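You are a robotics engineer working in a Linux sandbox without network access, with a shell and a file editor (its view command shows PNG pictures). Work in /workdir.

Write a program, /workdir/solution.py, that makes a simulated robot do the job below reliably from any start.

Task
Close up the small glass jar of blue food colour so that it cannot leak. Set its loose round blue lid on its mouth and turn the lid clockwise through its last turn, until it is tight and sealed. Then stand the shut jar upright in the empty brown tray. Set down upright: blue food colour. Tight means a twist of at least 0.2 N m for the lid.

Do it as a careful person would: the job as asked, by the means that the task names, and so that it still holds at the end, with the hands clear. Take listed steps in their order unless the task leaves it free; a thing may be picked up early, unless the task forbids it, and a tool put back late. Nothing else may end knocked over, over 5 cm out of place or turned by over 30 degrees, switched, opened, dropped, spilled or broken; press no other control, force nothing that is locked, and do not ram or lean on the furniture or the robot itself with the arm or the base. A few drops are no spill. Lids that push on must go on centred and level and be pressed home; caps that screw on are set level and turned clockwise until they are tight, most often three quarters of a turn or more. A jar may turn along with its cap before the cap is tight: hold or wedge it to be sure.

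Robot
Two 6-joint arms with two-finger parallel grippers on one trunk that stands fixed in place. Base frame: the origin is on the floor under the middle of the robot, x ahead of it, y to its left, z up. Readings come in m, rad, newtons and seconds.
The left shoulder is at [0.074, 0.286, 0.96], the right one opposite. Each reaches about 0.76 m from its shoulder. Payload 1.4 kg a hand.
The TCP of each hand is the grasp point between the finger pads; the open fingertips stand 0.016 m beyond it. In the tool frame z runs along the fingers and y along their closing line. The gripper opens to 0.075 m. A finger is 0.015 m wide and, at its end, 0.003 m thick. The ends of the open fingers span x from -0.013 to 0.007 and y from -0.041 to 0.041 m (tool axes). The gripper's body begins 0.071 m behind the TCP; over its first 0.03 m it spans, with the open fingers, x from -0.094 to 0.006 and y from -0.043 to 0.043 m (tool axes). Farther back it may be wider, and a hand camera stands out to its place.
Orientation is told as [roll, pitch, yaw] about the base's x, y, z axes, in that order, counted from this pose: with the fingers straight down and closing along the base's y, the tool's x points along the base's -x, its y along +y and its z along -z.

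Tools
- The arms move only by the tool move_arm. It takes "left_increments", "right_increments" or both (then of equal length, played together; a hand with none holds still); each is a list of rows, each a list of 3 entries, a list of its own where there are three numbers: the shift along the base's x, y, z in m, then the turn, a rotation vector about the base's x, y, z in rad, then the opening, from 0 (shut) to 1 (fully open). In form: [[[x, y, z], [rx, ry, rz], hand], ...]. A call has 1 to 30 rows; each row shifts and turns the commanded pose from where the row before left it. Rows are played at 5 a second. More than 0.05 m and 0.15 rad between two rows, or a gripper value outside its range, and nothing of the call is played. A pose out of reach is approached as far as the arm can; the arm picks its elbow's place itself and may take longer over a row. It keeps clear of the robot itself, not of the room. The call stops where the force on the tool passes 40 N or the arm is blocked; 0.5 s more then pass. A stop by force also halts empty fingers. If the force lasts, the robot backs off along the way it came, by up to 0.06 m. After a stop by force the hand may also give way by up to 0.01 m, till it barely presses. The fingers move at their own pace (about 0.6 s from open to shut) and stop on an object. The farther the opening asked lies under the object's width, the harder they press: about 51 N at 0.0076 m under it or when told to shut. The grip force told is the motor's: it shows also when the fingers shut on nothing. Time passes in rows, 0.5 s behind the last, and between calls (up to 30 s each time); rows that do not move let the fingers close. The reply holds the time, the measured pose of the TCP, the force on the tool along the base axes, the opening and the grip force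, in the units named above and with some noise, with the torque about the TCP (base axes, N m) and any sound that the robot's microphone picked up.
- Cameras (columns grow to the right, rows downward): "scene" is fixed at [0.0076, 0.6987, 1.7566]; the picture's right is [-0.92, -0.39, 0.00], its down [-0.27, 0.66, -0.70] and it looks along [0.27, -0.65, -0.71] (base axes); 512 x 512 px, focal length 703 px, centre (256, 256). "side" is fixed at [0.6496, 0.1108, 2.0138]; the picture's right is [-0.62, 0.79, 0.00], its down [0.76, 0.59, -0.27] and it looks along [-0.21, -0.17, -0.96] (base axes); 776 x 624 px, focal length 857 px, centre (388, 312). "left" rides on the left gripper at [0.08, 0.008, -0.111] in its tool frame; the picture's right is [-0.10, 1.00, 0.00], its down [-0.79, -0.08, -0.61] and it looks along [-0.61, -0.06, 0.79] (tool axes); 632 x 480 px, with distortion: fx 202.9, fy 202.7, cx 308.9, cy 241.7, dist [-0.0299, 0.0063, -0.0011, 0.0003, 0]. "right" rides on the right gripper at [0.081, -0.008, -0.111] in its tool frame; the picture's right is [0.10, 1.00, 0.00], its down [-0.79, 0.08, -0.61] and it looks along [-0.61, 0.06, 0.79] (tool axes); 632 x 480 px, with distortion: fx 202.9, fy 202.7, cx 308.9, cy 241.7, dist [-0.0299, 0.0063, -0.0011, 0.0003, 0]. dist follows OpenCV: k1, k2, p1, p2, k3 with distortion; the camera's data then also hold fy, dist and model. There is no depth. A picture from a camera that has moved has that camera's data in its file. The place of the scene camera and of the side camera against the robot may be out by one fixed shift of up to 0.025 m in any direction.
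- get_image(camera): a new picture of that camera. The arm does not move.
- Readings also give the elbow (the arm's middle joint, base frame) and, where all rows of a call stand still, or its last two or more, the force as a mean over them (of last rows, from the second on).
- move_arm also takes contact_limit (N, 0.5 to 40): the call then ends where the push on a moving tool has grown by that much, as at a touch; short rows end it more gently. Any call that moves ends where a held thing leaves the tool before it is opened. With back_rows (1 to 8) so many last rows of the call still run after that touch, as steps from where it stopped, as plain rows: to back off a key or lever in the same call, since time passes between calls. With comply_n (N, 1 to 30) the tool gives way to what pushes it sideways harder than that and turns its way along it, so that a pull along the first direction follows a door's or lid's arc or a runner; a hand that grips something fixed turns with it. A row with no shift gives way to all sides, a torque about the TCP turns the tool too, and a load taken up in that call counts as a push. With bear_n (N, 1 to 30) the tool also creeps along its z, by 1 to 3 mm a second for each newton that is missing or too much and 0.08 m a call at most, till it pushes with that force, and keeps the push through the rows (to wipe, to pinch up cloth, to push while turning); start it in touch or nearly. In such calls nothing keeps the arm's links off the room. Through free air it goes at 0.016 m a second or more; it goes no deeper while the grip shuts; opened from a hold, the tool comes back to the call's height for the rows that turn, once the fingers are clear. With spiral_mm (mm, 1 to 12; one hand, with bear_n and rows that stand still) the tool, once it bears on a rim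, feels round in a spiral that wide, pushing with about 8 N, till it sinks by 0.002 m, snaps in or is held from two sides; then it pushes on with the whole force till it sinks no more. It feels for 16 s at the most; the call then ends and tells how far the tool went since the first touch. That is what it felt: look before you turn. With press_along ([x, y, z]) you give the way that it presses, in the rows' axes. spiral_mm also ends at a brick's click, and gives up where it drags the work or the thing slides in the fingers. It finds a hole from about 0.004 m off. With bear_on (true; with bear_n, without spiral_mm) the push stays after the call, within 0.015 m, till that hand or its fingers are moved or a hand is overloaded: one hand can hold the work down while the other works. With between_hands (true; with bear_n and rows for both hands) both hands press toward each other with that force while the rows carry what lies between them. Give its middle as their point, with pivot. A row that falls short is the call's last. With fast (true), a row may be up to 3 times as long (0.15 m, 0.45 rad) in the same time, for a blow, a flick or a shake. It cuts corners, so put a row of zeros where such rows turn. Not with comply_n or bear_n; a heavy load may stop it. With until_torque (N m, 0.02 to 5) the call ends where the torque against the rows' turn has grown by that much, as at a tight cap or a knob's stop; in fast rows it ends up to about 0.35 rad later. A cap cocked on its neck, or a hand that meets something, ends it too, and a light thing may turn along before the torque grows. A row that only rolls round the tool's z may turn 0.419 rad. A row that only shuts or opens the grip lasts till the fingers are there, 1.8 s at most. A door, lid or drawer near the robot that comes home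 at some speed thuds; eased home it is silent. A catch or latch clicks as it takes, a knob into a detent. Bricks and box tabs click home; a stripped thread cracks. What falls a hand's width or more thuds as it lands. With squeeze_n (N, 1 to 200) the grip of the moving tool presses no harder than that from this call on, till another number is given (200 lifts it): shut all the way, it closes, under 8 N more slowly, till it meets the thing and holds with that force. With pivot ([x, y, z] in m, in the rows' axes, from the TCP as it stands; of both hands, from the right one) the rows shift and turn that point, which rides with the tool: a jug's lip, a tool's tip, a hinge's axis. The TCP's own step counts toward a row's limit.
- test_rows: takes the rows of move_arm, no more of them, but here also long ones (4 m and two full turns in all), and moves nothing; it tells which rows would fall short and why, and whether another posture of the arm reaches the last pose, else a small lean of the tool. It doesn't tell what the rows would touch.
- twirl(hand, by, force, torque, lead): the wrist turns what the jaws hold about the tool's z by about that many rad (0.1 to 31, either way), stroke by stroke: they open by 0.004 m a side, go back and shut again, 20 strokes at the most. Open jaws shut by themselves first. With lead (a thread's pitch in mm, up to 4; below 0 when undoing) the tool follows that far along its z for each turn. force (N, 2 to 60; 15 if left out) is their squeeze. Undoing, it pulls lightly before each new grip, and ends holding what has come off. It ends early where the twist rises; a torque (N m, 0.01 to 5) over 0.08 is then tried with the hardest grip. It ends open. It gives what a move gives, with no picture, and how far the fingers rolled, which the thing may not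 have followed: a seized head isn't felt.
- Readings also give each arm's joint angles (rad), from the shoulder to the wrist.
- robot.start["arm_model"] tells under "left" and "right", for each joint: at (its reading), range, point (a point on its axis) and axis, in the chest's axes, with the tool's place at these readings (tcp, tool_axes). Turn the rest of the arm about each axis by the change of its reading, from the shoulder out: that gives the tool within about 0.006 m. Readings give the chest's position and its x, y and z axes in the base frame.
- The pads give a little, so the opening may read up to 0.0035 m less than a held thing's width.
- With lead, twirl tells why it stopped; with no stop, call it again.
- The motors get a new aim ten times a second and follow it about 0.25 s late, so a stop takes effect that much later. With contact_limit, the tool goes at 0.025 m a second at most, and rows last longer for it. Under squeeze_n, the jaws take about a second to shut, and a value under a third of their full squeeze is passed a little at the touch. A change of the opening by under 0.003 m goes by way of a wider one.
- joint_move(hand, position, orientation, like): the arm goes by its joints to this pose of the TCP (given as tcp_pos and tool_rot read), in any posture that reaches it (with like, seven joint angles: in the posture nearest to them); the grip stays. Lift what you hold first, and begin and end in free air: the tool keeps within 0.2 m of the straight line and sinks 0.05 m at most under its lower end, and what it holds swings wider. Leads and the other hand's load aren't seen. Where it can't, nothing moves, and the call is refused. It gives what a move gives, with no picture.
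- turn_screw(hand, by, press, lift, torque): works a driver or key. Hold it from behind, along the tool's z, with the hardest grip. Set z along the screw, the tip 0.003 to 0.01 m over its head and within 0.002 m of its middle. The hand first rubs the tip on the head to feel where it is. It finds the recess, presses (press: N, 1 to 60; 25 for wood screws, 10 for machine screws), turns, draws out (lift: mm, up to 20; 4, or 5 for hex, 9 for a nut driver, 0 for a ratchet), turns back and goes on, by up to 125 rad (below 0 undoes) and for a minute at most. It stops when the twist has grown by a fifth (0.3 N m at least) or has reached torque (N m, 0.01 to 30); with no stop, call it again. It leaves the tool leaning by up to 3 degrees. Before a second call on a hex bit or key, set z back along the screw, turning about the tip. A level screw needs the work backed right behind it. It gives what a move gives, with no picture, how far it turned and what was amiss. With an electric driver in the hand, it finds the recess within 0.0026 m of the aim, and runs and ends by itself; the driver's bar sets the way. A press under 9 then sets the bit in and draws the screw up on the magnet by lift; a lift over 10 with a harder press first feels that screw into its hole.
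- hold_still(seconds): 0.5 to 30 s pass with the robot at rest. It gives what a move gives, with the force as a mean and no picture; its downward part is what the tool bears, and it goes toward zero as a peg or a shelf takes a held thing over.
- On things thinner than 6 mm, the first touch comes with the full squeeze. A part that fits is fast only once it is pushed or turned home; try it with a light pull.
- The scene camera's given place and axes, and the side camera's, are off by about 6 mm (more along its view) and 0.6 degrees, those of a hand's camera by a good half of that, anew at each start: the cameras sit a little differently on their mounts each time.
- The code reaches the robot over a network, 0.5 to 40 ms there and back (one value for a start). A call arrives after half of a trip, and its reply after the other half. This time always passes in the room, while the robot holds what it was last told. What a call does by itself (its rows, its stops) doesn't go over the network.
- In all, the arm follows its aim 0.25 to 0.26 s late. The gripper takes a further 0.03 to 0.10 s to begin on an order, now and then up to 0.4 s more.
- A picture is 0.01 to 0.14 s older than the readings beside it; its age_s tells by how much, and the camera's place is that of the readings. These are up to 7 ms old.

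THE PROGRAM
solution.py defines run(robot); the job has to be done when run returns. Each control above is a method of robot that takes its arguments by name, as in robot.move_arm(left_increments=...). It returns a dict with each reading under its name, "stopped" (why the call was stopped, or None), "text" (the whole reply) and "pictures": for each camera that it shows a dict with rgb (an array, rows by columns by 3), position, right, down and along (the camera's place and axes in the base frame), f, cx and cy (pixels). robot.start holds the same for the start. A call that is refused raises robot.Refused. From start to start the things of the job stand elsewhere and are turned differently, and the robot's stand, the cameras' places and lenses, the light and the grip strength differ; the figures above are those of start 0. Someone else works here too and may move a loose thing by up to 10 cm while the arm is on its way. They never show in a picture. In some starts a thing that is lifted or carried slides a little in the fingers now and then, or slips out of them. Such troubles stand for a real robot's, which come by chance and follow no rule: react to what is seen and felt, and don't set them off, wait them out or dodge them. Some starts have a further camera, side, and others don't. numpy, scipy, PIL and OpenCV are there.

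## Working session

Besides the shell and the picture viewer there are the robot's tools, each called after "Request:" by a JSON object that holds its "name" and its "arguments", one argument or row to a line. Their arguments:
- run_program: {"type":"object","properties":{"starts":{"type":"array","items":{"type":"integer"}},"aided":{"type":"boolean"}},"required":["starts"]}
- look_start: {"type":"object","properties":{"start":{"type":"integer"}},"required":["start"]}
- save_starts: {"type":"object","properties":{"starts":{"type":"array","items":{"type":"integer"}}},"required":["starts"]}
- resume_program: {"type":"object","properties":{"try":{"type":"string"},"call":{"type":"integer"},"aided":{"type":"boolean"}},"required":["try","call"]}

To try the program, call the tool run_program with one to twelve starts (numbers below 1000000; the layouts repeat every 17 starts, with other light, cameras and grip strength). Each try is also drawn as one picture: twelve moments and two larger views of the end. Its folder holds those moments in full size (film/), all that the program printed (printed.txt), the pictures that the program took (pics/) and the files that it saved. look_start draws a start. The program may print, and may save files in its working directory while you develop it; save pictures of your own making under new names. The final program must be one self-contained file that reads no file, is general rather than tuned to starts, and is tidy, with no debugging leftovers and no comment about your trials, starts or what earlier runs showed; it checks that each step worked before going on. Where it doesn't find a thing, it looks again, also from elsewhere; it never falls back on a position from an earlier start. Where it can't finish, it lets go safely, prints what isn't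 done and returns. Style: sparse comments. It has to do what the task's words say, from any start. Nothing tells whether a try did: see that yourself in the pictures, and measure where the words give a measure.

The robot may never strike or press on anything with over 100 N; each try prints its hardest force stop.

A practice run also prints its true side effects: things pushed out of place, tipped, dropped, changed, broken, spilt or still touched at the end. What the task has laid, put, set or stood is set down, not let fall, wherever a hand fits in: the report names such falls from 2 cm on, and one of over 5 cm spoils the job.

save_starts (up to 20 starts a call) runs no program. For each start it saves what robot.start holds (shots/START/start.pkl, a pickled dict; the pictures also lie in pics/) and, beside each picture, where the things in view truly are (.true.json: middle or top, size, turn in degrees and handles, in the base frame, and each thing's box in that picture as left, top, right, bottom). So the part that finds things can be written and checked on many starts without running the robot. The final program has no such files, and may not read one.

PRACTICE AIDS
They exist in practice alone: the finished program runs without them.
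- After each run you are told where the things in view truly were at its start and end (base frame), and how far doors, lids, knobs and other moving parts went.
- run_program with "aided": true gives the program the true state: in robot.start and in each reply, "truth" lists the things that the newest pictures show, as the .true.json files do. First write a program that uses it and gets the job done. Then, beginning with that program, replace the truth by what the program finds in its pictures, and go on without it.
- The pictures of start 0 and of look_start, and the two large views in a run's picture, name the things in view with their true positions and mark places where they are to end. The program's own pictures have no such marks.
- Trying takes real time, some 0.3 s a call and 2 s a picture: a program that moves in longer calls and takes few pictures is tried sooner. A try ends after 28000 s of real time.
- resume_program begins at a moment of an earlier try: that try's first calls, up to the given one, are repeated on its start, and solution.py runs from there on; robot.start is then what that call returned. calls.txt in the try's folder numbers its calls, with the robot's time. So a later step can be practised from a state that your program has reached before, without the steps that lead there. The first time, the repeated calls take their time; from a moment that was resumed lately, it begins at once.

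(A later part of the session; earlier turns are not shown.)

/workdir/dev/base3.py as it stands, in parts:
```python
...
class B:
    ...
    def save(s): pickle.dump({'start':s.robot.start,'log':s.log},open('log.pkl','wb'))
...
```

Request:
{"name": "run_program", "arguments": {
  "starts": [170000,170001,170002,170003,170004,170005,170006,170007,170008],
  "aided": false
}}

```text
start 170000: the program ran to its end; ended at 360 s after 369 calls; force stops 0; side effects: none; picture: runs/027_start170000/film.png
truly, at the start (base frame, m): blue food colour jar middle [0.51, -0.165, 0.81], turned -102.0 degrees; rack tray top [0.273, 0.127, 0.763], turned -153.0 degrees; spare tray middle [0.273, 0.127, 0.768], turned -153.0 degrees; lid middle [0.587, -0.177, 0.769], turned -45.0 degrees; hair tie crimp middle [0.618, 0.06, 0.762], turned -45.0 degrees; hair tie middle [0.634, 0.076, 0.762]; leaf jelly middle [0.429, 0.379, 0.773]; leaf jelly middle [0.394, 0.395, 0.773]; tall cup middle [0.598, 0.258, 0.783], turned 156.0 degrees; leaf jelly middle [0.465, 0.373, 0.773]
truly, at the end (base frame, m): blue food colour jar middle [0.275, 0.135, 0.813], turned -30.0 degrees; rack tray top [0.273, 0.127, 0.763], turned -153.0 degrees; lid middle [0.275, 0.135, 0.857], turned 121.0 degrees; leaf jelly middle [0.394, 0.395, 0.773]; leaf jelly middle [0.429, 0.379, 0.773]; dessert fork middle [0.263, 0.43, 0.767], turned -43.0 degrees; leaf jelly middle [0.41, 0.443, 0.773]; fork tray middle [0.262, 0.446, 0.768], turned -44.0 degrees; leaf jelly middle [0.465, 0.373, 0.773]; leaf jelly middle [0.44, 0.421, 0.773]; dessert fork middle [0.262, 0.463, 0.767], turned 137.0 degrees; leaf jelly middle [0.474, 0.416, 0.773]; leaf jelly middle [0.498,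 0.357, 0.773]; blossom jelly middle [0.432, 0.488, 0.771]; leaf jelly middle [0.511, 0.398, 0.773]; blossom jelly middle [0.472, 0.469, 0.771]
Looking again, as the jar has slipped in the fingers.

start 170001: the program ran to its end; ended at 339 s after 360 calls; force stops 0; side effects: none; picture: runs/027_start170001/film.png
truly, at the start (base frame, m): blue food colour jar middle [0.465, 0.071, 0.81], turned -33.0 degrees; rack tray top [0.336, 0.244, 0.763], turned -136.0 degrees; spare tray middle [0.336, 0.244, 0.768], turned -136.0 degrees; leaf jelly middle [0.465, 0.485, 0.773]; leaf jelly middle [0.43, 0.501, 0.773]; leaf jelly middle [0.5, 0.478, 0.773]; dessert fork middle [0.298, 0.536, 0.767], turned -43.0 degrees; leaf jelly middle [0.533, 0.463, 0.773]; tall cup middle [0.634, 0.364, 0.783], turned 156.0 degrees; leaf jelly middle [0.568, 0.454, 0.773]; fork tray middle [0.298, 0.552, 0.768], turned -44.0 degrees; leaf jelly middle [0.475, 0.527, 0.773]; lid middle [0.622, -0.071, 0.769], turned -45.0 degrees; leaf jelly middle [0.445, 0.549, 0.773]; leaf jelly middle [0.51, 0.521, 0.773]; dessert fork middle [0.297, 0.569, 0.767], turned 137.0 degrees
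truly, at the end (base frame, m): blue food colour jar middle [0.343, 0.242, 0.813], turned -59.0 degrees; rack tray top [0.336, 0.244, 0.763], turned -136.0 degrees; lid middle [0.343, 0.242, 0.857], turned 39.0 degrees; spare tray middle [0.336, 0.244, 0.768], turned -136.0 degrees; leaf jelly middle [0.43, 0.501, 0.773]; leaf jelly middle [0.465, 0.485, 0.773]; dessert fork middle [0.298, 0.536, 0.767], turned -43.0 degrees; leaf jelly middle [0.5, 0.478, 0.773]; fork tray middle [0.298, 0.552, 0.768], turned -44.0 degrees; leaf jelly middle [0.533, 0.463, 0.773]; leaf jelly middle [0.475, 0.527, 0.773]; leaf jelly middle [0.445, 0.549, 0.773]; dessert fork middle [0.297, 0.569, 0.767], turned 137.0 degrees; leaf jelly middle [0.51, 0.521, 0.773]; leaf jelly middle [0.568, 0.454, 0.773]; leaf jelly middle [0.546, 0.504, 0.773]

start 170002: the program ran to its end; ended at 361 s after 373 calls; force stops 0; side effects: none; picture: runs/027_start170002/film.png
truly, at the start (base frame, m): blue food colour jar middle [0.588, -0.049, 0.81], turned -137.0 degrees; rack tray top [0.42, 0.143, 0.763], turned -64.0 degrees; spare tray middle [0.42, 0.143, 0.768], turned -64.0 degrees; lid middle [0.658, -0.106, 0.769], turned -45.0 degrees; leaf jelly middle [0.465, 0.465, 0.773]; dessert fork middle [0.334, 0.501, 0.767], turned -43.0 degrees; leaf jelly middle [0.5, 0.45, 0.773]; leaf jelly middle [0.536, 0.443, 0.773]; fork tray middle [0.333, 0.517, 0.768], turned -44.0 degrees
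truly, at the end (base frame, m): blue food colour jar middle [0.421, 0.143, 0.813], turned -111.0 degrees; rack tray top [0.42, 0.143, 0.763], turned -64.0 degrees; lid middle [0.421, 0.143, 0.857], turned 31.0 degrees; dessert fork middle [0.334, 0.501, 0.767], turned -43.0 degrees; leaf jelly middle [0.465, 0.465, 0.773]; fork tray middle [0.333, 0.517, 0.768], turned -44.0 degrees; leaf jelly middle [0.5, 0.45, 0.773]; dessert fork middle [0.333, 0.534, 0.767], turned 137.0 degrees; spare tray middle [0.42, 0.143, 0.768], turned -64.0 degrees; leaf jelly middle [0.536, 0.443, 0.773]; leaf jelly middle [0.481, 0.513, 0.773]; leaf jelly middle [0.51, 0.491, 0.773]; leaf jelly middle [0.569, 0.428, 0.773]; leaf jelly middle [0.545, 0.486, 0.773]; leaf jelly middle [0.603, 0.419, 0.773]; blossom jelly middle [0.503, 0.558, 0.771]

start 170003: the program ran to its end; ended at 320 s after 329 calls; force stops 0; side effects: none; picture: runs/027_start170003/film.png
truly, at the start (base frame, m): blue food colour jar middle [0.579, -0.084, 0.81], turned 128.0 degrees; rack tray top [0.39, 0.112, 0.763], turned 51.0 degrees; spare tray middle [0.39, 0.112, 0.768], turned 51.0 degrees; lid middle [0.552, -0.141, 0.769], turned -45.0 degrees; hair tie crimp middle [0.583, 0.095, 0.762], turned -45.0 degrees; hair tie middle [0.599, 0.111, 0.762]; tall cup middle [0.563, 0.293, 0.783], turned 156.0 degrees; leaf jelly middle [0.394, 0.414, 0.773]; leaf jelly middle [0.359, 0.43, 0.773]; leaf jelly middle [0.43, 0.408, 0.773]; leaf jelly middle [0.463, 0.393, 0.773]; hair tie crimp middle [0.648, 0.057, 0.762], turned -45.0 degrees; leaf jelly middle [0.497, 0.384, 0.773]; dessert fork middle [0.228, 0.465, 0.767], turned -43.0 degrees
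truly, at the end (base frame, m): blue food colour jar middle [0.393, 0.116, 0.813], turned 157.0 degrees; rack tray top [0.39, 0.112, 0.763], turned 51.0 degrees; leaf jelly middle [0.359, 0.43, 0.773]; leaf jelly middle [0.394, 0.414, 0.773]; leaf jelly middle [0.43, 0.408, 0.773]; lid middle [0.393, 0.116, 0.857], turned 43.0 degrees; leaf jelly middle [0.404, 0.456, 0.773]; leaf jelly middle [0.463, 0.393, 0.773]; leaf jelly middle [0.375, 0.478, 0.773]; leaf jelly middle [0.439, 0.451, 0.773]; dessert fork middle [0.228, 0.465, 0.767], turned -43.0 degrees; leaf jelly middle [0.497, 0.384, 0.773]; leaf jelly middle [0.475, 0.433, 0.773]; fork tray middle [0.227, 0.482, 0.768], turned -44.0 degrees; dessert fork middle [0.227, 0.498, 0.767], turned 137.0 degrees; blossom jelly middle [0.397, 0.523, 0.771]

start 170004: the program ran to its end; ended at 361 s after 381 calls; force stops 0; side effects: none; picture: runs/027_start170004/film.png
truly, at the start (base frame, m): blue food colour jar middle [0.552, -0.165, 0.81], turned -92.0 degrees; rack tray top [0.32, 0.11, 0.763], turned -124.0 degrees; spare tray middle [0.32, 0.11, 0.768], turned -124.0 degrees; lid middle [0.622, -0.212, 0.769], turned -45.0 degrees; leaf jelly middle [0.43, 0.359, 0.773]; dessert fork middle [0.298, 0.395, 0.767], turned -43.0 degrees; leaf jelly middle [0.465, 0.344, 0.773]; leaf jelly middle [0.5, 0.337, 0.773]; fork tray middle [0.298, 0.411, 0.768], turned -44.0 degrees; leaf jelly middle [0.533, 0.322, 0.773]
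truly, at the end (base frame, m): blue food colour jar middle [0.325, 0.112, 0.813], turned -54.0 degrees; rack tray top [0.32, 0.11, 0.763], turned -124.0 degrees; dessert fork middle [0.298, 0.395, 0.767], turned -43.0 degrees; fork tray middle [0.298, 0.411, 0.768], turned -44.0 degrees; leaf jelly middle [0.43, 0.359, 0.773]; dessert fork middle [0.297, 0.427, 0.767], turned 137.0 degrees; lid middle [0.325, 0.112, 0.857], turned 90.0 degrees; leaf jelly middle [0.465, 0.344, 0.773]; leaf jelly middle [0.445, 0.407, 0.773]; leaf jelly middle [0.475, 0.385, 0.773]; leaf jelly middle [0.5, 0.337, 0.773]; blossom jelly middle [0.467, 0.452, 0.771]; rose jelly middle [0.336, 0.522, 0.773]; leaf jelly middle [0.51, 0.38, 0.773]; leaf jelly middle [0.533, 0.322, 0.773]; blossom jelly middle [0.508, 0.433, 0.771]
Looking again, as the jar has slipped in the fingers.

start 170005: the program ran to its end; ended at 350 s after 360 calls; force stops 0; side effects: none; picture: runs/027_start170005/film.png
truly, at the start (base frame, m): blue food colour jar middle [0.562, 0.105, 0.81], turned 147.0 degrees; rack tray top [0.345, 0.191, 0.763], turned 53.0 degrees; spare tray middle [0.345, 0.191, 0.768], turned 53.0 degrees; leaf jelly middle [0.465, 0.465, 0.773]; dessert fork middle [0.334, 0.501, 0.767], turned -43.0 degrees; leaf jelly middle [0.5, 0.45, 0.773]; fork tray middle [0.333, 0.517, 0.768], turned -44.0 degrees; leaf jelly middle [0.536, 0.443, 0.773]; leaf jelly middle [0.569, 0.428, 0.773]; dessert fork middle [0.333, 0.534, 0.767], turned 137.0 degrees; leaf jelly middle [0.51, 0.491, 0.773]; leaf jelly middle [0.481, 0.513, 0.773]; leaf jelly middle [0.603, 0.419, 0.773]; lid middle [0.658, -0.106, 0.769], turned -45.0 degrees; leaf jelly middle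 [0.545, 0.486, 0.773]; tall cup middle [0.669, 0.328, 0.783], turned 156.0 degrees
truly, at the end (base frame, m): blue food colour jar middle [0.35, 0.199, 0.813], turned 165.0 degrees; rack tray top [0.345, 0.191, 0.763], turned 53.0 degrees; lid middle [0.35, 0.199, 0.857], turned 85.0 degrees; spare tray middle [0.345, 0.191, 0.768], turned 53.0 degrees; dessert fork middle [0.334, 0.501, 0.767], turned -43.0 degrees; leaf jelly middle [0.465, 0.465, 0.773]; fork tray middle [0.333, 0.517, 0.768], turned -44.0 degrees; leaf jelly middle [0.5, 0.45, 0.773]; dessert fork middle [0.333, 0.534, 0.767], turned 137.0 degrees; leaf jelly middle [0.536, 0.443, 0.773]; leaf jelly middle [0.481, 0.513, 0.773]; leaf jelly middle [0.51, 0.491, 0.773]; leaf jelly middle [0.569, 0.428, 0.773]; leaf jelly middle [0.545, 0.486, 0.773]; leaf jelly middle [0.603, 0.419, 0.773]; blossom jelly middle [0.503, 0.558, 0.771]

start 170006: the program ran to its end; ended at 335 s after 340 calls; force stops 0; side effects: none; picture: runs/027_start170006/film.png
truly, at the start (base frame, m): blue food colour jar middle [0.532, -0.077, 0.81], turned -24.0 degrees; rack tray top [0.288, 0.164, 0.763], turned 35.0 degrees; spare tray middle [0.288, 0.164, 0.768], turned 35.0 degrees; leaf jelly middle [0.465, 0.395, 0.773]; dessert fork middle [0.334, 0.43, 0.767], turned -43.0 degrees; leaf jelly middle [0.5, 0.379, 0.773]; fork tray middle [0.333, 0.446, 0.768], turned -44.0 degrees; leaf jelly middle [0.536, 0.373, 0.773]; lid middle [0.658, -0.177, 0.769], turned -45.0 degrees; leaf jelly middle [0.569, 0.357, 0.773]; dessert fork middle [0.333, 0.463, 0.767], turned 137.0 degrees; leaf jelly middle [0.51, 0.421, 0.773]; leaf jelly middle [0.481, 0.443, 0.773]; leaf jelly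 middle [0.603, 0.349, 0.773]; tall cup middle [0.669, 0.258, 0.783], turned 156.0 degrees; leaf jelly middle [0.545, 0.416, 0.773]
truly, at the end (base frame, m): blue food colour jar middle [0.288, 0.164, 0.813], turned 8.0 degrees; rack tray top [0.288, 0.164, 0.763], turned 35.0 degrees; lid middle [0.288, 0.164, 0.857], turned 94.0 degrees; dessert fork middle [0.334, 0.43, 0.767], turned -43.0 degrees; fork tray middle [0.333, 0.446, 0.768], turned -44.0 degrees; dessert fork middle [0.333, 0.463, 0.767], turned 137.0 degrees; leaf jelly middle [0.465, 0.395, 0.773]; leaf jelly middle [0.5, 0.379, 0.773]; spare tray middle [0.288, 0.164, 0.768], turned 35.0 degrees; leaf jelly middle [0.481, 0.443, 0.773]; leaf jelly middle [0.51, 0.421, 0.773]; leaf jelly middle [0.536, 0.373, 0.773]; rose jelly middle [0.371, 0.558, 0.773]; leaf jelly middle [0.545, 0.416, 0.773]; blossom jelly middle [0.503, 0.488, 0.771]; leaf jelly middle [0.569, 0.357, 0.773]

start 170007: the program ran to its end; ended at 384 s after 384 calls; force stops 0; side effects: none; picture: runs/027_start170007/film.png
truly, at the start (base frame, m): blue food colour jar middle [0.631, -0.083, 0.81], turned -102.0 degrees; rack tray top [0.3, 0.135, 0.763], turned -38.0 degrees; spare tray middle [0.3, 0.135, 0.768], turned -38.0 degrees; lid middle [0.552, -0.141, 0.769], turned -45.0 degrees; tall cup middle [0.563, 0.293, 0.783], turned 156.0 degrees; hair tie middle [0.599, 0.111, 0.762]; leaf jelly middle [0.394, 0.414, 0.773]; leaf jelly middle [0.43, 0.408, 0.773]; leaf jelly middle [0.463, 0.393, 0.773]; leaf jelly middle [0.359, 0.43, 0.773]; leaf jelly middle [0.497, 0.384, 0.773]; leaf jelly middle [0.404, 0.456, 0.773]; cup lid middle [0.582, 0.352, 0.785], turned 156.0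 degrees; leaf jelly middle [0.475, 0.434, 0.773]; leaf jelly middle [0.439, 0.451, 0.773]; dessert fork middle [0.228, 0.465, 0.767], turned -43.0 degrees
truly, at the end (base frame, m): blue food colour jar middle [0.301, 0.14, 0.813], turned -70.0 degrees; rack tray top [0.3, 0.135, 0.763], turned -38.0 degrees; lid middle [0.301, 0.14, 0.857], turned 79.0 degrees; leaf jelly middle [0.359, 0.43, 0.773]; leaf jelly middle [0.394, 0.414, 0.773]; leaf jelly middle [0.43, 0.408, 0.773]; leaf jelly middle [0.463, 0.393, 0.773]; leaf jelly middle [0.404, 0.456, 0.773]; leaf jelly middle [0.375, 0.478, 0.773]; leaf jelly middle [0.439, 0.451, 0.773]; dessert fork middle [0.228, 0.465, 0.767], turned -43.0 degrees; leaf jelly middle [0.497, 0.384, 0.773]; leaf jelly middle [0.475, 0.434, 0.773]; fork tray middle [0.227, 0.482, 0.768], turned -44.0 degrees; spare tray middle [0.3, 0.135, 0.768], turned -38.0 degrees; blossom jelly middle [0.437, 0.504, 0.771]

start 170008: the program ran to its end; ended at 325 s after 333 calls; force stops 0; side effects: none; picture: runs/027_start170008/film.png
truly, at the start (base frame, m): blue food colour jar middle [0.566, 0.013, 0.81], turned -123.0 degrees; rack tray top [0.368, 0.149, 0.763], turned 31.0 degrees; spare tray middle [0.368, 0.149, 0.768], turned 31.0 degrees; lid middle [0.587, -0.106, 0.769], turned -45.0 degrees; hair tie crimp middle [0.618, 0.13, 0.762], turned -45.0 degrees; hair tie middle [0.634, 0.147, 0.762]; tall cup middle [0.598, 0.329, 0.783], turned 156.0 degrees; leaf jelly middle [0.429, 0.45, 0.773]; leaf jelly middle [0.394, 0.466, 0.773]; leaf jelly middle [0.465, 0.443, 0.773]; leaf jelly middle [0.498, 0.428, 0.773]; hair tie crimp middle [0.684, 0.093, 0.762], turned -45.0 degrees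; leaf jelly middle [0.532, 0.419, 0.773]; hair tie middle [0.7, 0.109, 0.762]; dessert fork middle [0.263, 0.501, 0.767], turned -43.0 degrees
truly, at the end (base frame, m): blue food colour jar middle [0.371, 0.152, 0.813], turned -97.0 degrees; rack tray top [0.368, 0.149, 0.763], turned 31.0 degrees; lid middle [0.371, 0.152, 0.857], turned 82.0 degrees; leaf jelly middle [0.394, 0.466, 0.773]; leaf jelly middle [0.429, 0.45, 0.773]; leaf jelly middle [0.465, 0.443, 0.773]; dessert fork middle [0.263, 0.501, 0.767], turned -43.0 degrees; spare tray middle [0.368, 0.149, 0.768], turned 31.0 degrees; leaf jelly middle [0.44, 0.492, 0.773]; leaf jelly middle [0.498, 0.428, 0.773]; leaf jelly middle [0.41, 0.513, 0.773]; fork tray middle [0.262, 0.517, 0.768], turned -44.0 degrees; leaf jelly middle [0.474, 0.486, 0.773]; dessert fork middle [0.262, 0.534, 0.767], turned 137.0 degrees; leaf jelly middle [0.532, 0.419, 0.773]; leaf jelly middle [0.511, 0.469, 0.773]
```

Request:
{"name": "run_program", "arguments": {
  "starts": [170009,170010,170011,170012,170013,170014,170015,170016],
  "aided": false
}}

```text
start 170009: the program ran to its end; ended at 390 s after 409 calls; force stops 0; side effects: none; picture: runs/028_start170009/film.png
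truly, at the start (base frame, m): blue food colour jar middle [0.448, -0.031, 0.81], turned 155.0 degrees; rack tray top [0.2, 0.227, 0.763], turned 40.0 degrees; spare tray middle [0.2, 0.227, 0.768], turned 40.0 degrees; lid middle [0.552, -0.141, 0.769], turned -45.0 degrees; tall cup middle [0.563, 0.293, 0.783], turned 156.0 degrees; hair tie middle [0.599, 0.111, 0.762]; leaf jelly middle [0.394, 0.414, 0.773]; leaf jelly middle [0.43, 0.408, 0.773]; leaf jelly middle [0.463, 0.393, 0.773]; leaf jelly middle [0.359, 0.43, 0.773]; leaf jelly middle [0.497, 0.384, 0.773]; leaf jelly middle [0.404, 0.456, 0.773]; cup lid middle [0.582, 0.352, 0.785], turned 156.0 degrees; leaf jelly middle [0.475, 0.434, 0.773]; leaf jelly middle [0.439, 0.451, 0.773]; dessert fork middle [0.228, 0.465, 0.767], turned -43.0 degrees
truly, at the end (base frame, m): blue food colour jar middle [0.237, 0.223, 0.813], turned -120.0 degrees; rack tray top [0.2, 0.227, 0.763], turned 40.0 degrees; lid middle [0.237, 0.223, 0.857], turned 147.0 degrees; leaf jelly middle [0.359, 0.43, 0.773]; leaf jelly middle [0.394, 0.414, 0.773]; leaf jelly middle [0.43, 0.408, 0.773]; leaf jelly middle [0.404, 0.456, 0.773]; leaf jelly middle [0.463, 0.393, 0.773]; leaf jelly middle [0.375, 0.478, 0.773]; leaf jelly middle [0.439, 0.451, 0.773]; dessert fork middle [0.228, 0.465, 0.767], turned -43.0 degrees; leaf jelly middle [0.497, 0.384, 0.773]; spare tray middle [0.2, 0.227, 0.768], turned 40.0 degrees; leaf jelly middle [0.475, 0.434, 0.773]; fork tray middle [0.227, 0.482, 0.768], turned -44.0 degrees; blossom jelly middle [0.396, 0.523, 0.771]

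start 170010: the program ran to its end; ended at 299 s after 298 calls; force stops 0; side effects: none; picture: runs/028_start170010/film.png
truly, at the start (base frame, m): blue food colour jar middle [0.521, -0.053, 0.81], turned 115.0 degrees; rack tray top [0.383, 0.204, 0.763], turned -35.0 degrees; spare tray middle [0.383, 0.204, 0.768], turned -35.0 degrees; lid middle [0.658, -0.106, 0.769], turned -45.0 degrees; leaf jelly middle [0.465, 0.465, 0.773]; leaf jelly middle [0.5, 0.45, 0.773]; dessert fork middle [0.334, 0.501, 0.767], turned -43.0 degrees; leaf jelly middle [0.536, 0.443, 0.773]; hair tie crimp middle [0.689, 0.13, 0.762], turned -45.0 degrees; fork tray middle [0.333, 0.517, 0.768], turned -44.0 degrees; leaf jelly middle [0.569, 0.428, 0.773]; tall cup middle [0.669, 0.328, 0.783], turned 156.0 degrees; hair tie middle [0.705, 0.146, 0.762]; dessert fork middle [0.333, 0.534, 0.767], turned 137.0 degrees; leaf jelly middle [0.603, 0.419, 0.773]
truly, at the end (base frame, m): blue food colour jar middle [0.385, 0.209, 0.813], turned 145.0 degrees; rack tray top [0.383, 0.204, 0.763], turned -35.0 degrees; lid middle [0.385, 0.209, 0.857], turned 85.0 degrees; spare tray middle [0.383, 0.204, 0.768], turned -35.0 degrees; dessert fork middle [0.334, 0.501, 0.767], turned -43.0 degrees; leaf jelly middle [0.465, 0.465, 0.773]; fork tray middle [0.333, 0.517, 0.768], turned -44.0 degrees; leaf jelly middle [0.5, 0.45, 0.773]; dessert fork middle [0.333, 0.534, 0.767], turned 137.0 degrees; leaf jelly middle [0.536, 0.443, 0.773]; leaf jelly middle [0.481, 0.513, 0.773]; leaf jelly middle [0.51, 0.491, 0.773]; leaf jelly middle [0.569, 0.428, 0.773]; leaf jelly middle [0.545, 0.486, 0.773]; leaf jelly middle [0.603, 0.419, 0.773]; blossom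 jelly middle [0.503, 0.558, 0.771]

start 170011: the program ran to its end; ended at 332 s after 342 calls; force stops 0; side effects: none; picture: runs/028_start170011/film.png
truly, at the start (base frame, m): blue food colour jar middle [0.553, -0.057, 0.81], turned 92.0 degrees; rack tray top [0.296, 0.173, 0.763], turned 27.0 degrees; spare tray middle [0.296, 0.173, 0.768], turned 27.0 degrees; leaf jelly middle [0.465, 0.395, 0.773]; leaf jelly middle [0.5, 0.379, 0.773]; dessert fork middle [0.334, 0.43, 0.767], turned -43.0 degrees; leaf jelly middle [0.536, 0.372, 0.773]; lid middle [0.658, -0.177, 0.769], turned -45.0 degrees; fork tray middle [0.333, 0.446, 0.768], turned -44.0 degrees; leaf jelly middle [0.569, 0.357, 0.773]; dessert fork middle [0.333, 0.463, 0.767], turned 137.0 degrees; tall cup middle [0.669, 0.258, 0.783], turned 156.0 degrees; leaf jelly middle [0.51, 0.421, 0.773]; leaf jelly middle [0.603, 0.348, 0.773]; leaf jelly middle [0.481, 0.443, 0.773]; hair tie middle [0.705, 0.076, 0.762]
truly, at the end (base frame, m): blue food colour jar middle [0.298, 0.18, 0.813], turned 128.0 degrees; rack tray top [0.296, 0.173, 0.763], turned 27.0 degrees; lid middle [0.298, 0.18, 0.857], turned 96.0 degrees; dessert fork middle [0.334, 0.43, 0.767], turned -43.0 degrees; fork tray middle [0.333, 0.446, 0.768], turned -44.0 degrees; dessert fork middle [0.333, 0.463, 0.767], turned 137.0 degrees; leaf jelly middle [0.465, 0.395, 0.773]; spare tray middle [0.296, 0.173, 0.768], turned 27.0 degrees; leaf jelly middle [0.5, 0.379, 0.773]; leaf jelly middle [0.481, 0.443, 0.773]; leaf jelly middle [0.51, 0.421, 0.773]; leaf jelly middle [0.536, 0.372, 0.773]; rose jelly middle [0.371, 0.557, 0.773]; leaf jelly middle [0.545, 0.415, 0.773];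 blossom jelly middle [0.503, 0.488, 0.771]; leaf jelly middle [0.569, 0.357, 0.773]

start 170012: the program ran to its end; ended at 361 s after 361 calls; force stops 0; side effects: none; picture: runs/028_start170012/film.png
truly, at the start (base frame, m): blue food colour jar middle [0.514, -0.232, 0.81], turned 141.0 degrees; rack tray top [0.358, 0.159, 0.763], turned 39.0 degrees; spare tray middle [0.358, 0.159, 0.768], turned 39.0 degrees; lid middle [0.587, -0.177, 0.769], turned -45.0 degrees; hair tie crimp middle [0.618, 0.06, 0.762], turned -45.0 degrees; hair tie middle [0.634, 0.076, 0.762]; leaf jelly middle [0.429, 0.379, 0.773]; leaf jelly middle [0.394, 0.395, 0.773]; tall cup middle [0.598, 0.258, 0.783], turned 156.0 degrees; leaf jelly middle [0.465, 0.373, 0.773]
truly, at the end (base frame, m): blue food colour jar middle [0.363, 0.163, 0.813], turned -178.0 degrees; rack tray top [0.358, 0.159, 0.763], turned 39.0 degrees; lid middle [0.363, 0.163, 0.857], turned 93.0 degrees; leaf jelly middle [0.394, 0.395, 0.773]; leaf jelly middle [0.429, 0.379, 0.773]; dessert fork middle [0.263, 0.43, 0.767], turned -43.0 degrees; leaf jelly middle [0.41, 0.443, 0.773]; leaf jelly middle [0.465, 0.373, 0.773]; fork tray middle [0.262, 0.446, 0.768], turned -44.0 degrees; leaf jelly middle [0.44, 0.421, 0.773]; dessert fork middle [0.262, 0.463, 0.767], turned 137.0 degrees; leaf jelly middle [0.474, 0.416, 0.773]; leaf jelly middle [0.498, 0.357, 0.773]; spare tray middle [0.358, 0.159, 0.768], turned 39.0 degrees; blossom jelly middle [0.432, 0.488, 0.771]; leaf jelly middle [0.511, 0.398, 0.773]

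start 170013: the program ran to its end; ended at 327 s after 333 calls; force stops 0; side effects: none; picture: runs/028_start170013/film.png
truly, at the start (base frame, m): blue food colour jar middle [0.509, 0.064, 0.81], turned -63.0 degrees; rack tray top [0.228, 0.177, 0.763], turned -118.0 degrees; spare tray middle [0.228, 0.177, 0.768], turned -118.0 degrees; tall cup middle [0.563, 0.293, 0.783], turned 156.0 degrees; leaf jelly middle [0.394, 0.414, 0.773]; leaf jelly middle [0.43, 0.408, 0.773]; lid middle [0.552, -0.141, 0.769], turned -45.0 degrees; leaf jelly middle [0.359, 0.43, 0.773]; hair tie middle [0.599, 0.111, 0.762]; leaf jelly middle [0.463, 0.393, 0.773]; leaf jelly middle [0.497, 0.384, 0.773]; leaf jelly middle [0.404, 0.456, 0.773]; dessert fork middle [0.228, 0.465, 0.767], turned -43.0 degrees; leaf jelly middle [0.439, 0.451, 0.773]; leaf jelly middle [0.475, 0.434, 0.773]; cup lid middle [0.582, 0.352, 0.785], turned 156.0 degrees
truly, at the end (base frame, m): blue food colour jar middle [0.231, 0.182, 0.813], turned 27.0 degrees; rack tray top [0.228, 0.177, 0.763], turned -118.0 degrees; lid middle [0.231, 0.182, 0.857], turned 155.0 degrees; leaf jelly middle [0.359, 0.43, 0.773]; leaf jelly middle [0.394, 0.414, 0.773]; leaf jelly middle [0.43, 0.408, 0.773]; leaf jelly middle [0.404, 0.456, 0.773]; leaf jelly middle [0.463, 0.393, 0.773]; leaf jelly middle [0.375, 0.478, 0.773]; leaf jelly middle [0.439, 0.451, 0.773]; dessert fork middle [0.228, 0.465, 0.767], turned -43.0 degrees; leaf jelly middle [0.497, 0.384, 0.773]; leaf jelly middle [0.475, 0.434, 0.773]; fork tray middle [0.227, 0.482, 0.768], turned -44.0 degrees; spare tray middle [0.228, 0.177, 0.768], turned -118.0 degrees; blossom jelly middle [0.396, 0.523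, 0.771]

start 170014: the program ran to its end; ended at 404 s after 412 calls; force stops 0; side effects: none; picture: runs/028_start170014/film.png
truly, at the start (base frame, m): blue food colour jar middle [0.752, -0.148, 0.81], turned 118.0 degrees; rack tray top [0.448, 0.062, 0.763], turned 30.0 degrees; spare tray middle [0.448, 0.062, 0.768], turned 30.0 degrees; dessert fork middle [0.334, 0.43, 0.767], turned -43.0 degrees; leaf jelly middle [0.465, 0.395, 0.773]; fork tray middle [0.333, 0.446, 0.768], turned -44.0 degrees; leaf jelly middle [0.5, 0.379, 0.773]; lid middle [0.658, -0.177, 0.769], turned -45.0 degrees
truly, at the end (base frame, m): blue food colour jar middle [0.456, 0.072, 0.813], turned 163.0 degrees; rack tray top [0.448, 0.062, 0.763], turned 30.0 degrees; dessert fork middle [0.334, 0.43, 0.767], turned -43.0 degrees; fork tray middle [0.333, 0.446, 0.768], turned -44.0 degrees; dessert fork middle [0.333, 0.463, 0.767], turned 137.0 degrees; leaf jelly middle [0.465, 0.395, 0.773]; leaf jelly middle [0.5, 0.379, 0.773]; leaf jelly middle [0.481, 0.443, 0.773]; leaf jelly middle [0.51, 0.421, 0.773]; leaf jelly middle [0.536, 0.372, 0.773]; lid middle [0.456, 0.072, 0.857], turned 67.0 degrees; rose jelly middle [0.371, 0.557, 0.773]; leaf jelly middle [0.545, 0.415, 0.773]; blossom jelly middle [0.503, 0.488, 0.771]; leaf jelly middle [0.569, 0.357, 0.773]; rose jelly middle [0.342, 0.586, 0.773]

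start 170015: the program ran to its end; ended at 343 s after 340 calls; force stops 0; side effects: none; picture: runs/028_start170015/film.png
truly, at the start (base frame, m): blue food colour jar middle [0.712, 0.03, 0.81], turned 155.0 degrees; rack tray top [0.431, 0.147, 0.763], turned 131.0 degrees; spare tray middle [0.431, 0.147, 0.768], turned 131.0 degrees; lid middle [0.622, -0.071, 0.769], turned -45.0 degrees; leaf jelly middle [0.43, 0.501, 0.773]; leaf jelly middle [0.465, 0.485, 0.773]; hair tie crimp middle [0.653, 0.165, 0.762], turned -45.0 degrees; dessert fork middle [0.298, 0.536, 0.767], turned -43.0 degrees; leaf jelly middle [0.5, 0.478, 0.773]; hair tie middle [0.67, 0.182, 0.762]
truly, at the end (base frame, m): blue food colour jar middle [0.436, 0.152, 0.813], turned -150.0 degrees; rack tray top [0.431, 0.147, 0.763], turned 131.0 degrees; lid middle [0.436, 0.152, 0.857], turned 76.0 degrees; leaf jelly middle [0.43, 0.501, 0.773]; leaf jelly middle [0.465, 0.485, 0.773]; dessert fork middle [0.298, 0.536, 0.767], turned -43.0 degrees; spare tray middle [0.431, 0.147, 0.768], turned 131.0 degrees; leaf jelly middle [0.5, 0.478, 0.773]; fork tray middle [0.298, 0.552, 0.768], turned -44.0 degrees; leaf jelly middle [0.533, 0.463, 0.773]; leaf jelly middle [0.475, 0.527, 0.773]; dessert fork middle [0.297, 0.569, 0.767], turned 137.0 degrees; leaf jelly middle [0.445, 0.549, 0.773]; leaf jelly middle [0.51, 0.521, 0.773]; leaf jelly middle [0.568, 0.454, 0.773]; leaf jelly middle [0.546, 0.504, 0.773]

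start 170016: the program ran to its end; ended at 340 s after 337 calls; force stops 0; side effects: none; picture: runs/028_start170016/film.png
truly, at the start (base frame, m): blue food colour jar middle [0.464, -0.175, 0.81], turned -22.0 degrees; rack tray top [0.289, 0.168, 0.763], turned -132.0 degrees; spare tray middle [0.289, 0.168, 0.768], turned -132.0 degrees; leaf jelly middle [0.43, 0.359, 0.773]; leaf jelly middle [0.465, 0.344, 0.773]; dessert fork middle [0.298, 0.395, 0.767], turned -43.0 degrees; leaf jelly middle [0.5, 0.337, 0.773]; fork tray middle [0.298, 0.411, 0.768], turned -44.0 degrees; leaf jelly middle [0.533, 0.322, 0.773]; hair tie middle [0.67, 0.04, 0.762]; tall cup middle [0.634, 0.222, 0.783], turned 156.0 degrees
truly, at the end (base frame, m): blue food colour jar middle [0.294, 0.172, 0.813], turned 24.0 degrees; rack tray top [0.289, 0.168, 0.763], turned -132.0 degrees; lid middle [0.294, 0.172, 0.857], turned 99.0 degrees; dessert fork middle [0.298, 0.395, 0.767], turned -43.0 degrees; fork tray middle [0.298, 0.411, 0.768], turned -44.0 degrees; leaf jelly middle [0.43, 0.359, 0.773]; dessert fork middle [0.297, 0.427, 0.767], turned 137.0 degrees; leaf jelly middle [0.465, 0.344, 0.773]; leaf jelly middle [0.445, 0.407, 0.773]; leaf jelly middle [0.475, 0.385, 0.773]; leaf jelly middle [0.5, 0.337, 0.773]; spare tray middle [0.289, 0.168, 0.768], turned -132.0 degrees; blossom jelly middle [0.467, 0.452, 0.771]; leaf jelly middle [0.51, 0.38, 0.773]; rose jelly middle [0.336, 0.522, 0.773]; leaf jelly middle [0.533, 0.322, 0.773]
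```

```bash
cd /workdir; ls runs/028_start170015 runs/028_start170015/film; sed -n '255,262p' runs/028_start170015/calls.txt | cut -c1-300; cat runs/02[78]*/printed.txt | sort | uniq -c; python3 - <<'EOF'
import glob,cv2,numpy as np
from PIL import Image
T=[]
for r in sorted(glob.glob('/workdir/runs/02[78]_*')):
    im=np.array(Image.open(r+'/film.png').convert('RGB'))[600:1000,:640]
    xs=np.where(im.max(axis=(0,2))>10)[0]; t=cv2.resize(im[:,xs[0]:xs[-1]+1],(320,320)); cv2.putText(t,r[-6:],(4,20),0,.7,(255,255,255),2); T.append(t)
T+=[np.zeros_like(T[0])]*(18-len(T))
Image.fromarray(np.vstack([np.hstack(T[i:i+6]) for i in(0,6,12)])).save('/tmp/a.png')
EOF
```

```text
runs/028_start170015:
calls.txt
film
film.png
pics
printed.txt
solution.py

runs/028_start170015/film:
00_0s.png
01_16s.png
02_52s.png
03_76s.png
04_99s.png
05_121s.png
06_157s.png
07_186s.png
08_232s.png
09_274s.png
10_321s.png
11_343s.png
255 274.1 s hold_still
256 274.1 s get_image
257 274.2 s get_image
258 274.2 s get_image
259 274.6 s test_rows
260 280.4 s move_arm
261 281.1 s move_arm
262 281.2 s test_rows
      2 Looking again, as the jar has slipped in the fingers.
```

View /tmp/a.png

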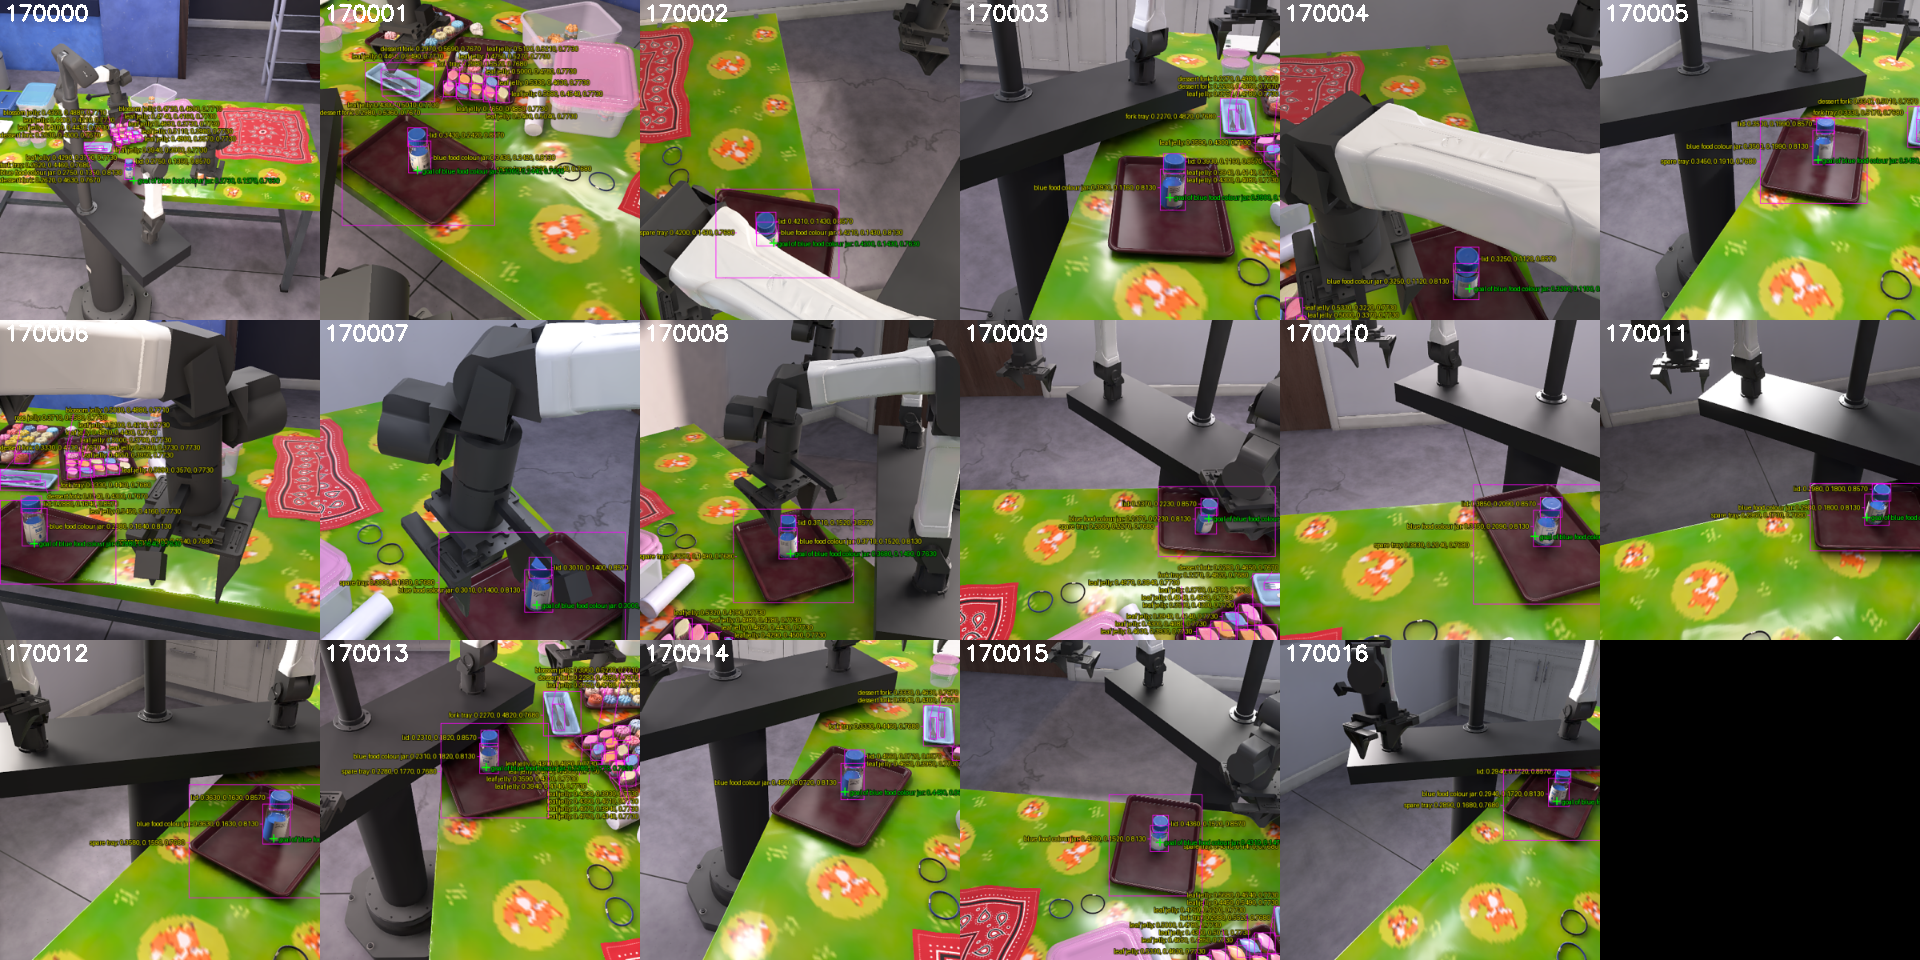

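```bash
cd /workdir && md5sum solution.py && wc -l solution.py && ls && cat dev/mk.sh dev/final.sh && ls dev
```

```text
2833efe2af6206822b84e281d9117392  solution.py
1753 solution.py
dev
mont.py
pics
runs
shots
solution.py
src
src_015
src_018
src_022
src_024
src_026
src_027
start0
summ.py
v
cd /workdir; cat src/[a-y]_*.py > dev/lib.py
if [ -n "$1" ]; then cat dev/lib.py dev/spy.py $1 > solution.py; fi
cd /workdir; cat src/*.py | python3 -c "
import sys,re
s=sys.stdin.read()
s=s.replace('\n    def note(self, *args, **more):\n        pass\n','')
s=re.sub(r'(?m)^ *self\\.note\\(.*\\n','',s)
sys.stdout.write(s)" > ${1:-solution.py}
a.py
bare.py
base.py
base2.py
base3.py
cal1.py
cal2.py
cal3.py
chk.py
cl.py
clear.py
data.py
e.py
ed.py
edge.py
final.sh
fing.py
kin.py
lib.py
mk.sh
mock.py
n.sh
ortho.py
ov.py
p.sh
r1.py
r2.py
r3.py
r4.py
reach.py
rp.py
s.py
sheet.py
spy.py
survey_run.py
t1.py
t10.py
t11.py
t12.py
t13.py
t14.py
t15.py
t16.py
t17.py
t18.py
t2.py
t3.py
t30.py
t31.py
t32.py
t33.py
t34.py
t35.py
t4.py
t5.py
t6.py
t7.py
t8.py
t9.py
vis.py
```

```bash
cd /workdir && ls runs | tail -40; ls runs/*028* | head -40; cat dev/r3.py; cat dev/spy.py
```

```text
024_start30
024_start31
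024_start34
025_start35
025_start36
025_start37
025_start38
025_start39
025_start40
025_start41
025_start43
025_start46
025_start49
026_start39
026_start48
026_start50
026_start51
026_start52
026_start53
026_start54
026_start55
026_start56
026_start57
027_start170000
027_start170001
027_start170002
027_start170003
027_start170004
027_start170005
027_start170006
027_start170007
027_start170008
028_start170009
028_start170010
028_start170011
028_start170012
028_start170013
028_start170014
028_start170015
028_start170016
runs/028_start170009:
calls.txt
film
film.png
pics
printed.txt
solution.py

runs/028_start170010:
calls.txt
film
film.png
pics
printed.txt
solution.py

runs/028_start170011:
calls.txt
film
film.png
pics
printed.txt
solution.py

runs/028_start170012:
calls.txt
film
film.png
pics
printed.txt
solution.py

runs/028_start170013:
calls.txt
film
film.png
pics
printed.txt
solution.py

def run(robot):
    spy=Spy(robot); j=Job(spy)
    try:
        j.work(); print('DONE' if j.done() else 'FAILED',spy.t,spy.n,'turned %.0f'%np.degrees(j.turned),spy.tell())
    except Exception as e:
        print('CRASH',repr(e),traceback.format_exc()[-600:])
    dump(spy)
import pickle,time,traceback
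np.set_printoptions(suppress=True,precision=1,linewidth=200)
class Spy:
    def __init__(s,r): s.r=r; s.start=r.start; s.Refused=r.Refused; s.T={}; s.t=0; s.n=0; s.calls=[]; s.regs=[]; s.see(r.start)
    def see(s,x):
        for t in x.get('truth',[]): s.T[{'blue food colour jar':'jar','spare tray':'tray'}.get(t['name'],t['name'])]=t
        s.t=x.get('time_s',s.t)
    def __getattr__(s,n):
        def f(**k):
            x=getattr(s.r,n)(**k); s.see(x); s.n+=1
            if n=='test_rows' and 'would fall short' in ' '.join(x): TXT.append('   TEST %d %s'%(s.n,x['text'][:160]))
            s.calls.append((s.n,n,{a:b for a,b in x.items() if a not in('pictures','text','truth','arm_model')},{a:s.T.get(a) for a in('jar','lid','tray')}))
            if x.get('stopped'): print('   STOP',s.n,x['stopped'],'|',s.tell())
            for line in x['text'].split('\n'):
                if any(w in line.lower() for w in('sound','heard','thud','click','crack')): print('   SOUND',s.n,line[:150])
            return x
        return f
    def tell(s):
        return ' '.join('%s %s y%d t%d'%(n[0].upper(),(np.array(s.T[n]['centre'])*1e3).round().astype(int),s.T[n]['yaw'],s.T[n]['tilt']) for n in('jar','lid') if n in s.T)
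def fmt(v):
    if isinstance(v,Trace): return '%s ax%s f%.2f'%(v.foot*1e3,np.degrees(v.axis[:2]),v.fit)
    if isinstance(v,Grasp): return '%s%+.0f/%.0f'%(v.hand.name[0],np.degrees(v.heading),np.degrees(v.tilt))
    if isinstance(v,(Move,Capping)): return '('+' '.join(fmt(x) for x in v)+')'
    if isinstance(v,float): return '%.2f'%v
    if isinstance(v,np.ndarray) and np.abs(v).max()<1 and np.abs(v).max()>0.7: return str((v*1e3).round())
    return str(v)
LOG=[]; TXT=[]
def slim(v):
    w=copy.copy(v); w.hand=v.hand and v.hand.name
    for k in('solid','colour','pattern','blue','cloth','brown','patches'): delattr(w,k)
    w.open_depth=w.open_depth.astype('f2'); return w
def note(self,tag,views=None,skip=False,**k):
    if skip: return
    line=' '.join(['%.0f #%d'%(self.robot.t,self.robot.n),tag,*['%s=%s'%(a,fmt(b)) for a,b in k.items()],'|',self.robot.tell()])
    TXT.append(line)
    if views: LOG.append((self.robot.n,tag,[vars(slim(v)) for v in views],{a:tuple(b) if isinstance(b,Trace) else None for a,b in k.items()},dict(self.robot.T)))
Scene.note=note
_print=print
def print(*a,**k):
    TXT.append('>> '+' '.join(map(str,a))); _print(*a,**k)
def dump(spy):
    pickle.dump({k:v for k,v in spy.start.items() if k!='pictures'},open('start.pkl','wb'))
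    open('notes.txt','w').write('\n'.join(TXT)+'\n'); pickle.dump(LOG,open('log.pkl','wb')); pickle.dump(spy.calls,open('calls.pkl','wb')); pickle.dump(spy.regs,open("regs.pkl","wb"))
```

```bash
cd /workdir && cp solution.py /tmp/final_solution.py && sh dev/mk.sh dev/r3.py && md5sum solution.py
```

```text
b8c882d37ca49531addb5cd5fcd9d430  solution.py
```

Request:
{"name": "run_program", "arguments": {
  "starts": [170015],
  "aided": true
}}

```text
start 170015: the program ran to its end; ended at 390 s after 391 calls; force stops 0; side effects: none; picture: runs/029_start170015/film.png
truly, at the start (base frame, m): blue food colour jar middle [0.712, 0.03, 0.81], turned 155.0 degrees; rack tray top [0.431, 0.147, 0.763], turned 131.0 degrees; spare tray middle [0.431, 0.147, 0.768], turned 131.0 degrees; lid middle [0.622, -0.071, 0.769], turned -45.0 degrees; leaf jelly middle [0.43, 0.501, 0.773]; leaf jelly middle [0.465, 0.485, 0.773]; hair tie crimp middle [0.653, 0.165, 0.762], turned -45.0 degrees; dessert fork middle [0.298, 0.536, 0.767], turned -43.0 degrees; leaf jelly middle [0.5, 0.478, 0.773]; hair tie middle [0.67, 0.182, 0.762]
truly, at the end (base frame, m): blue food colour jar middle [0.433, 0.15, 0.813], turned -159.0 degrees; rack tray top [0.431, 0.147, 0.763], turned 131.0 degrees; lid middle [0.433, 0.15, 0.857], turned 28.0 degrees; leaf jelly middle [0.43, 0.501, 0.773]; leaf jelly middle [0.465, 0.485, 0.773]; dessert fork middle [0.298, 0.536, 0.767], turned -43.0 degrees; spare tray middle [0.431, 0.147, 0.768], turned 131.0 degrees; leaf jelly middle [0.5, 0.478, 0.773]; fork tray middle [0.298, 0.552, 0.768], turned -44.0 degrees; leaf jelly middle [0.533, 0.463, 0.773]; leaf jelly middle [0.475, 0.527, 0.773]; dessert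 fork middle [0.297, 0.569, 0.767], turned 137.0 degrees; leaf jelly middle [0.445, 0.549, 0.773]; leaf jelly middle [0.51, 0.521, 0.773]; leaf jelly middle [0.568, 0.454, 0.773]; leaf jelly middle [0.546, 0.504, 0.773]
Looking again, as the jar has slipped in the fingers.
DONE 390.2 391 turned 271 J [433 150 813] y-159 t0 L [433 150 857] y28 t0
```

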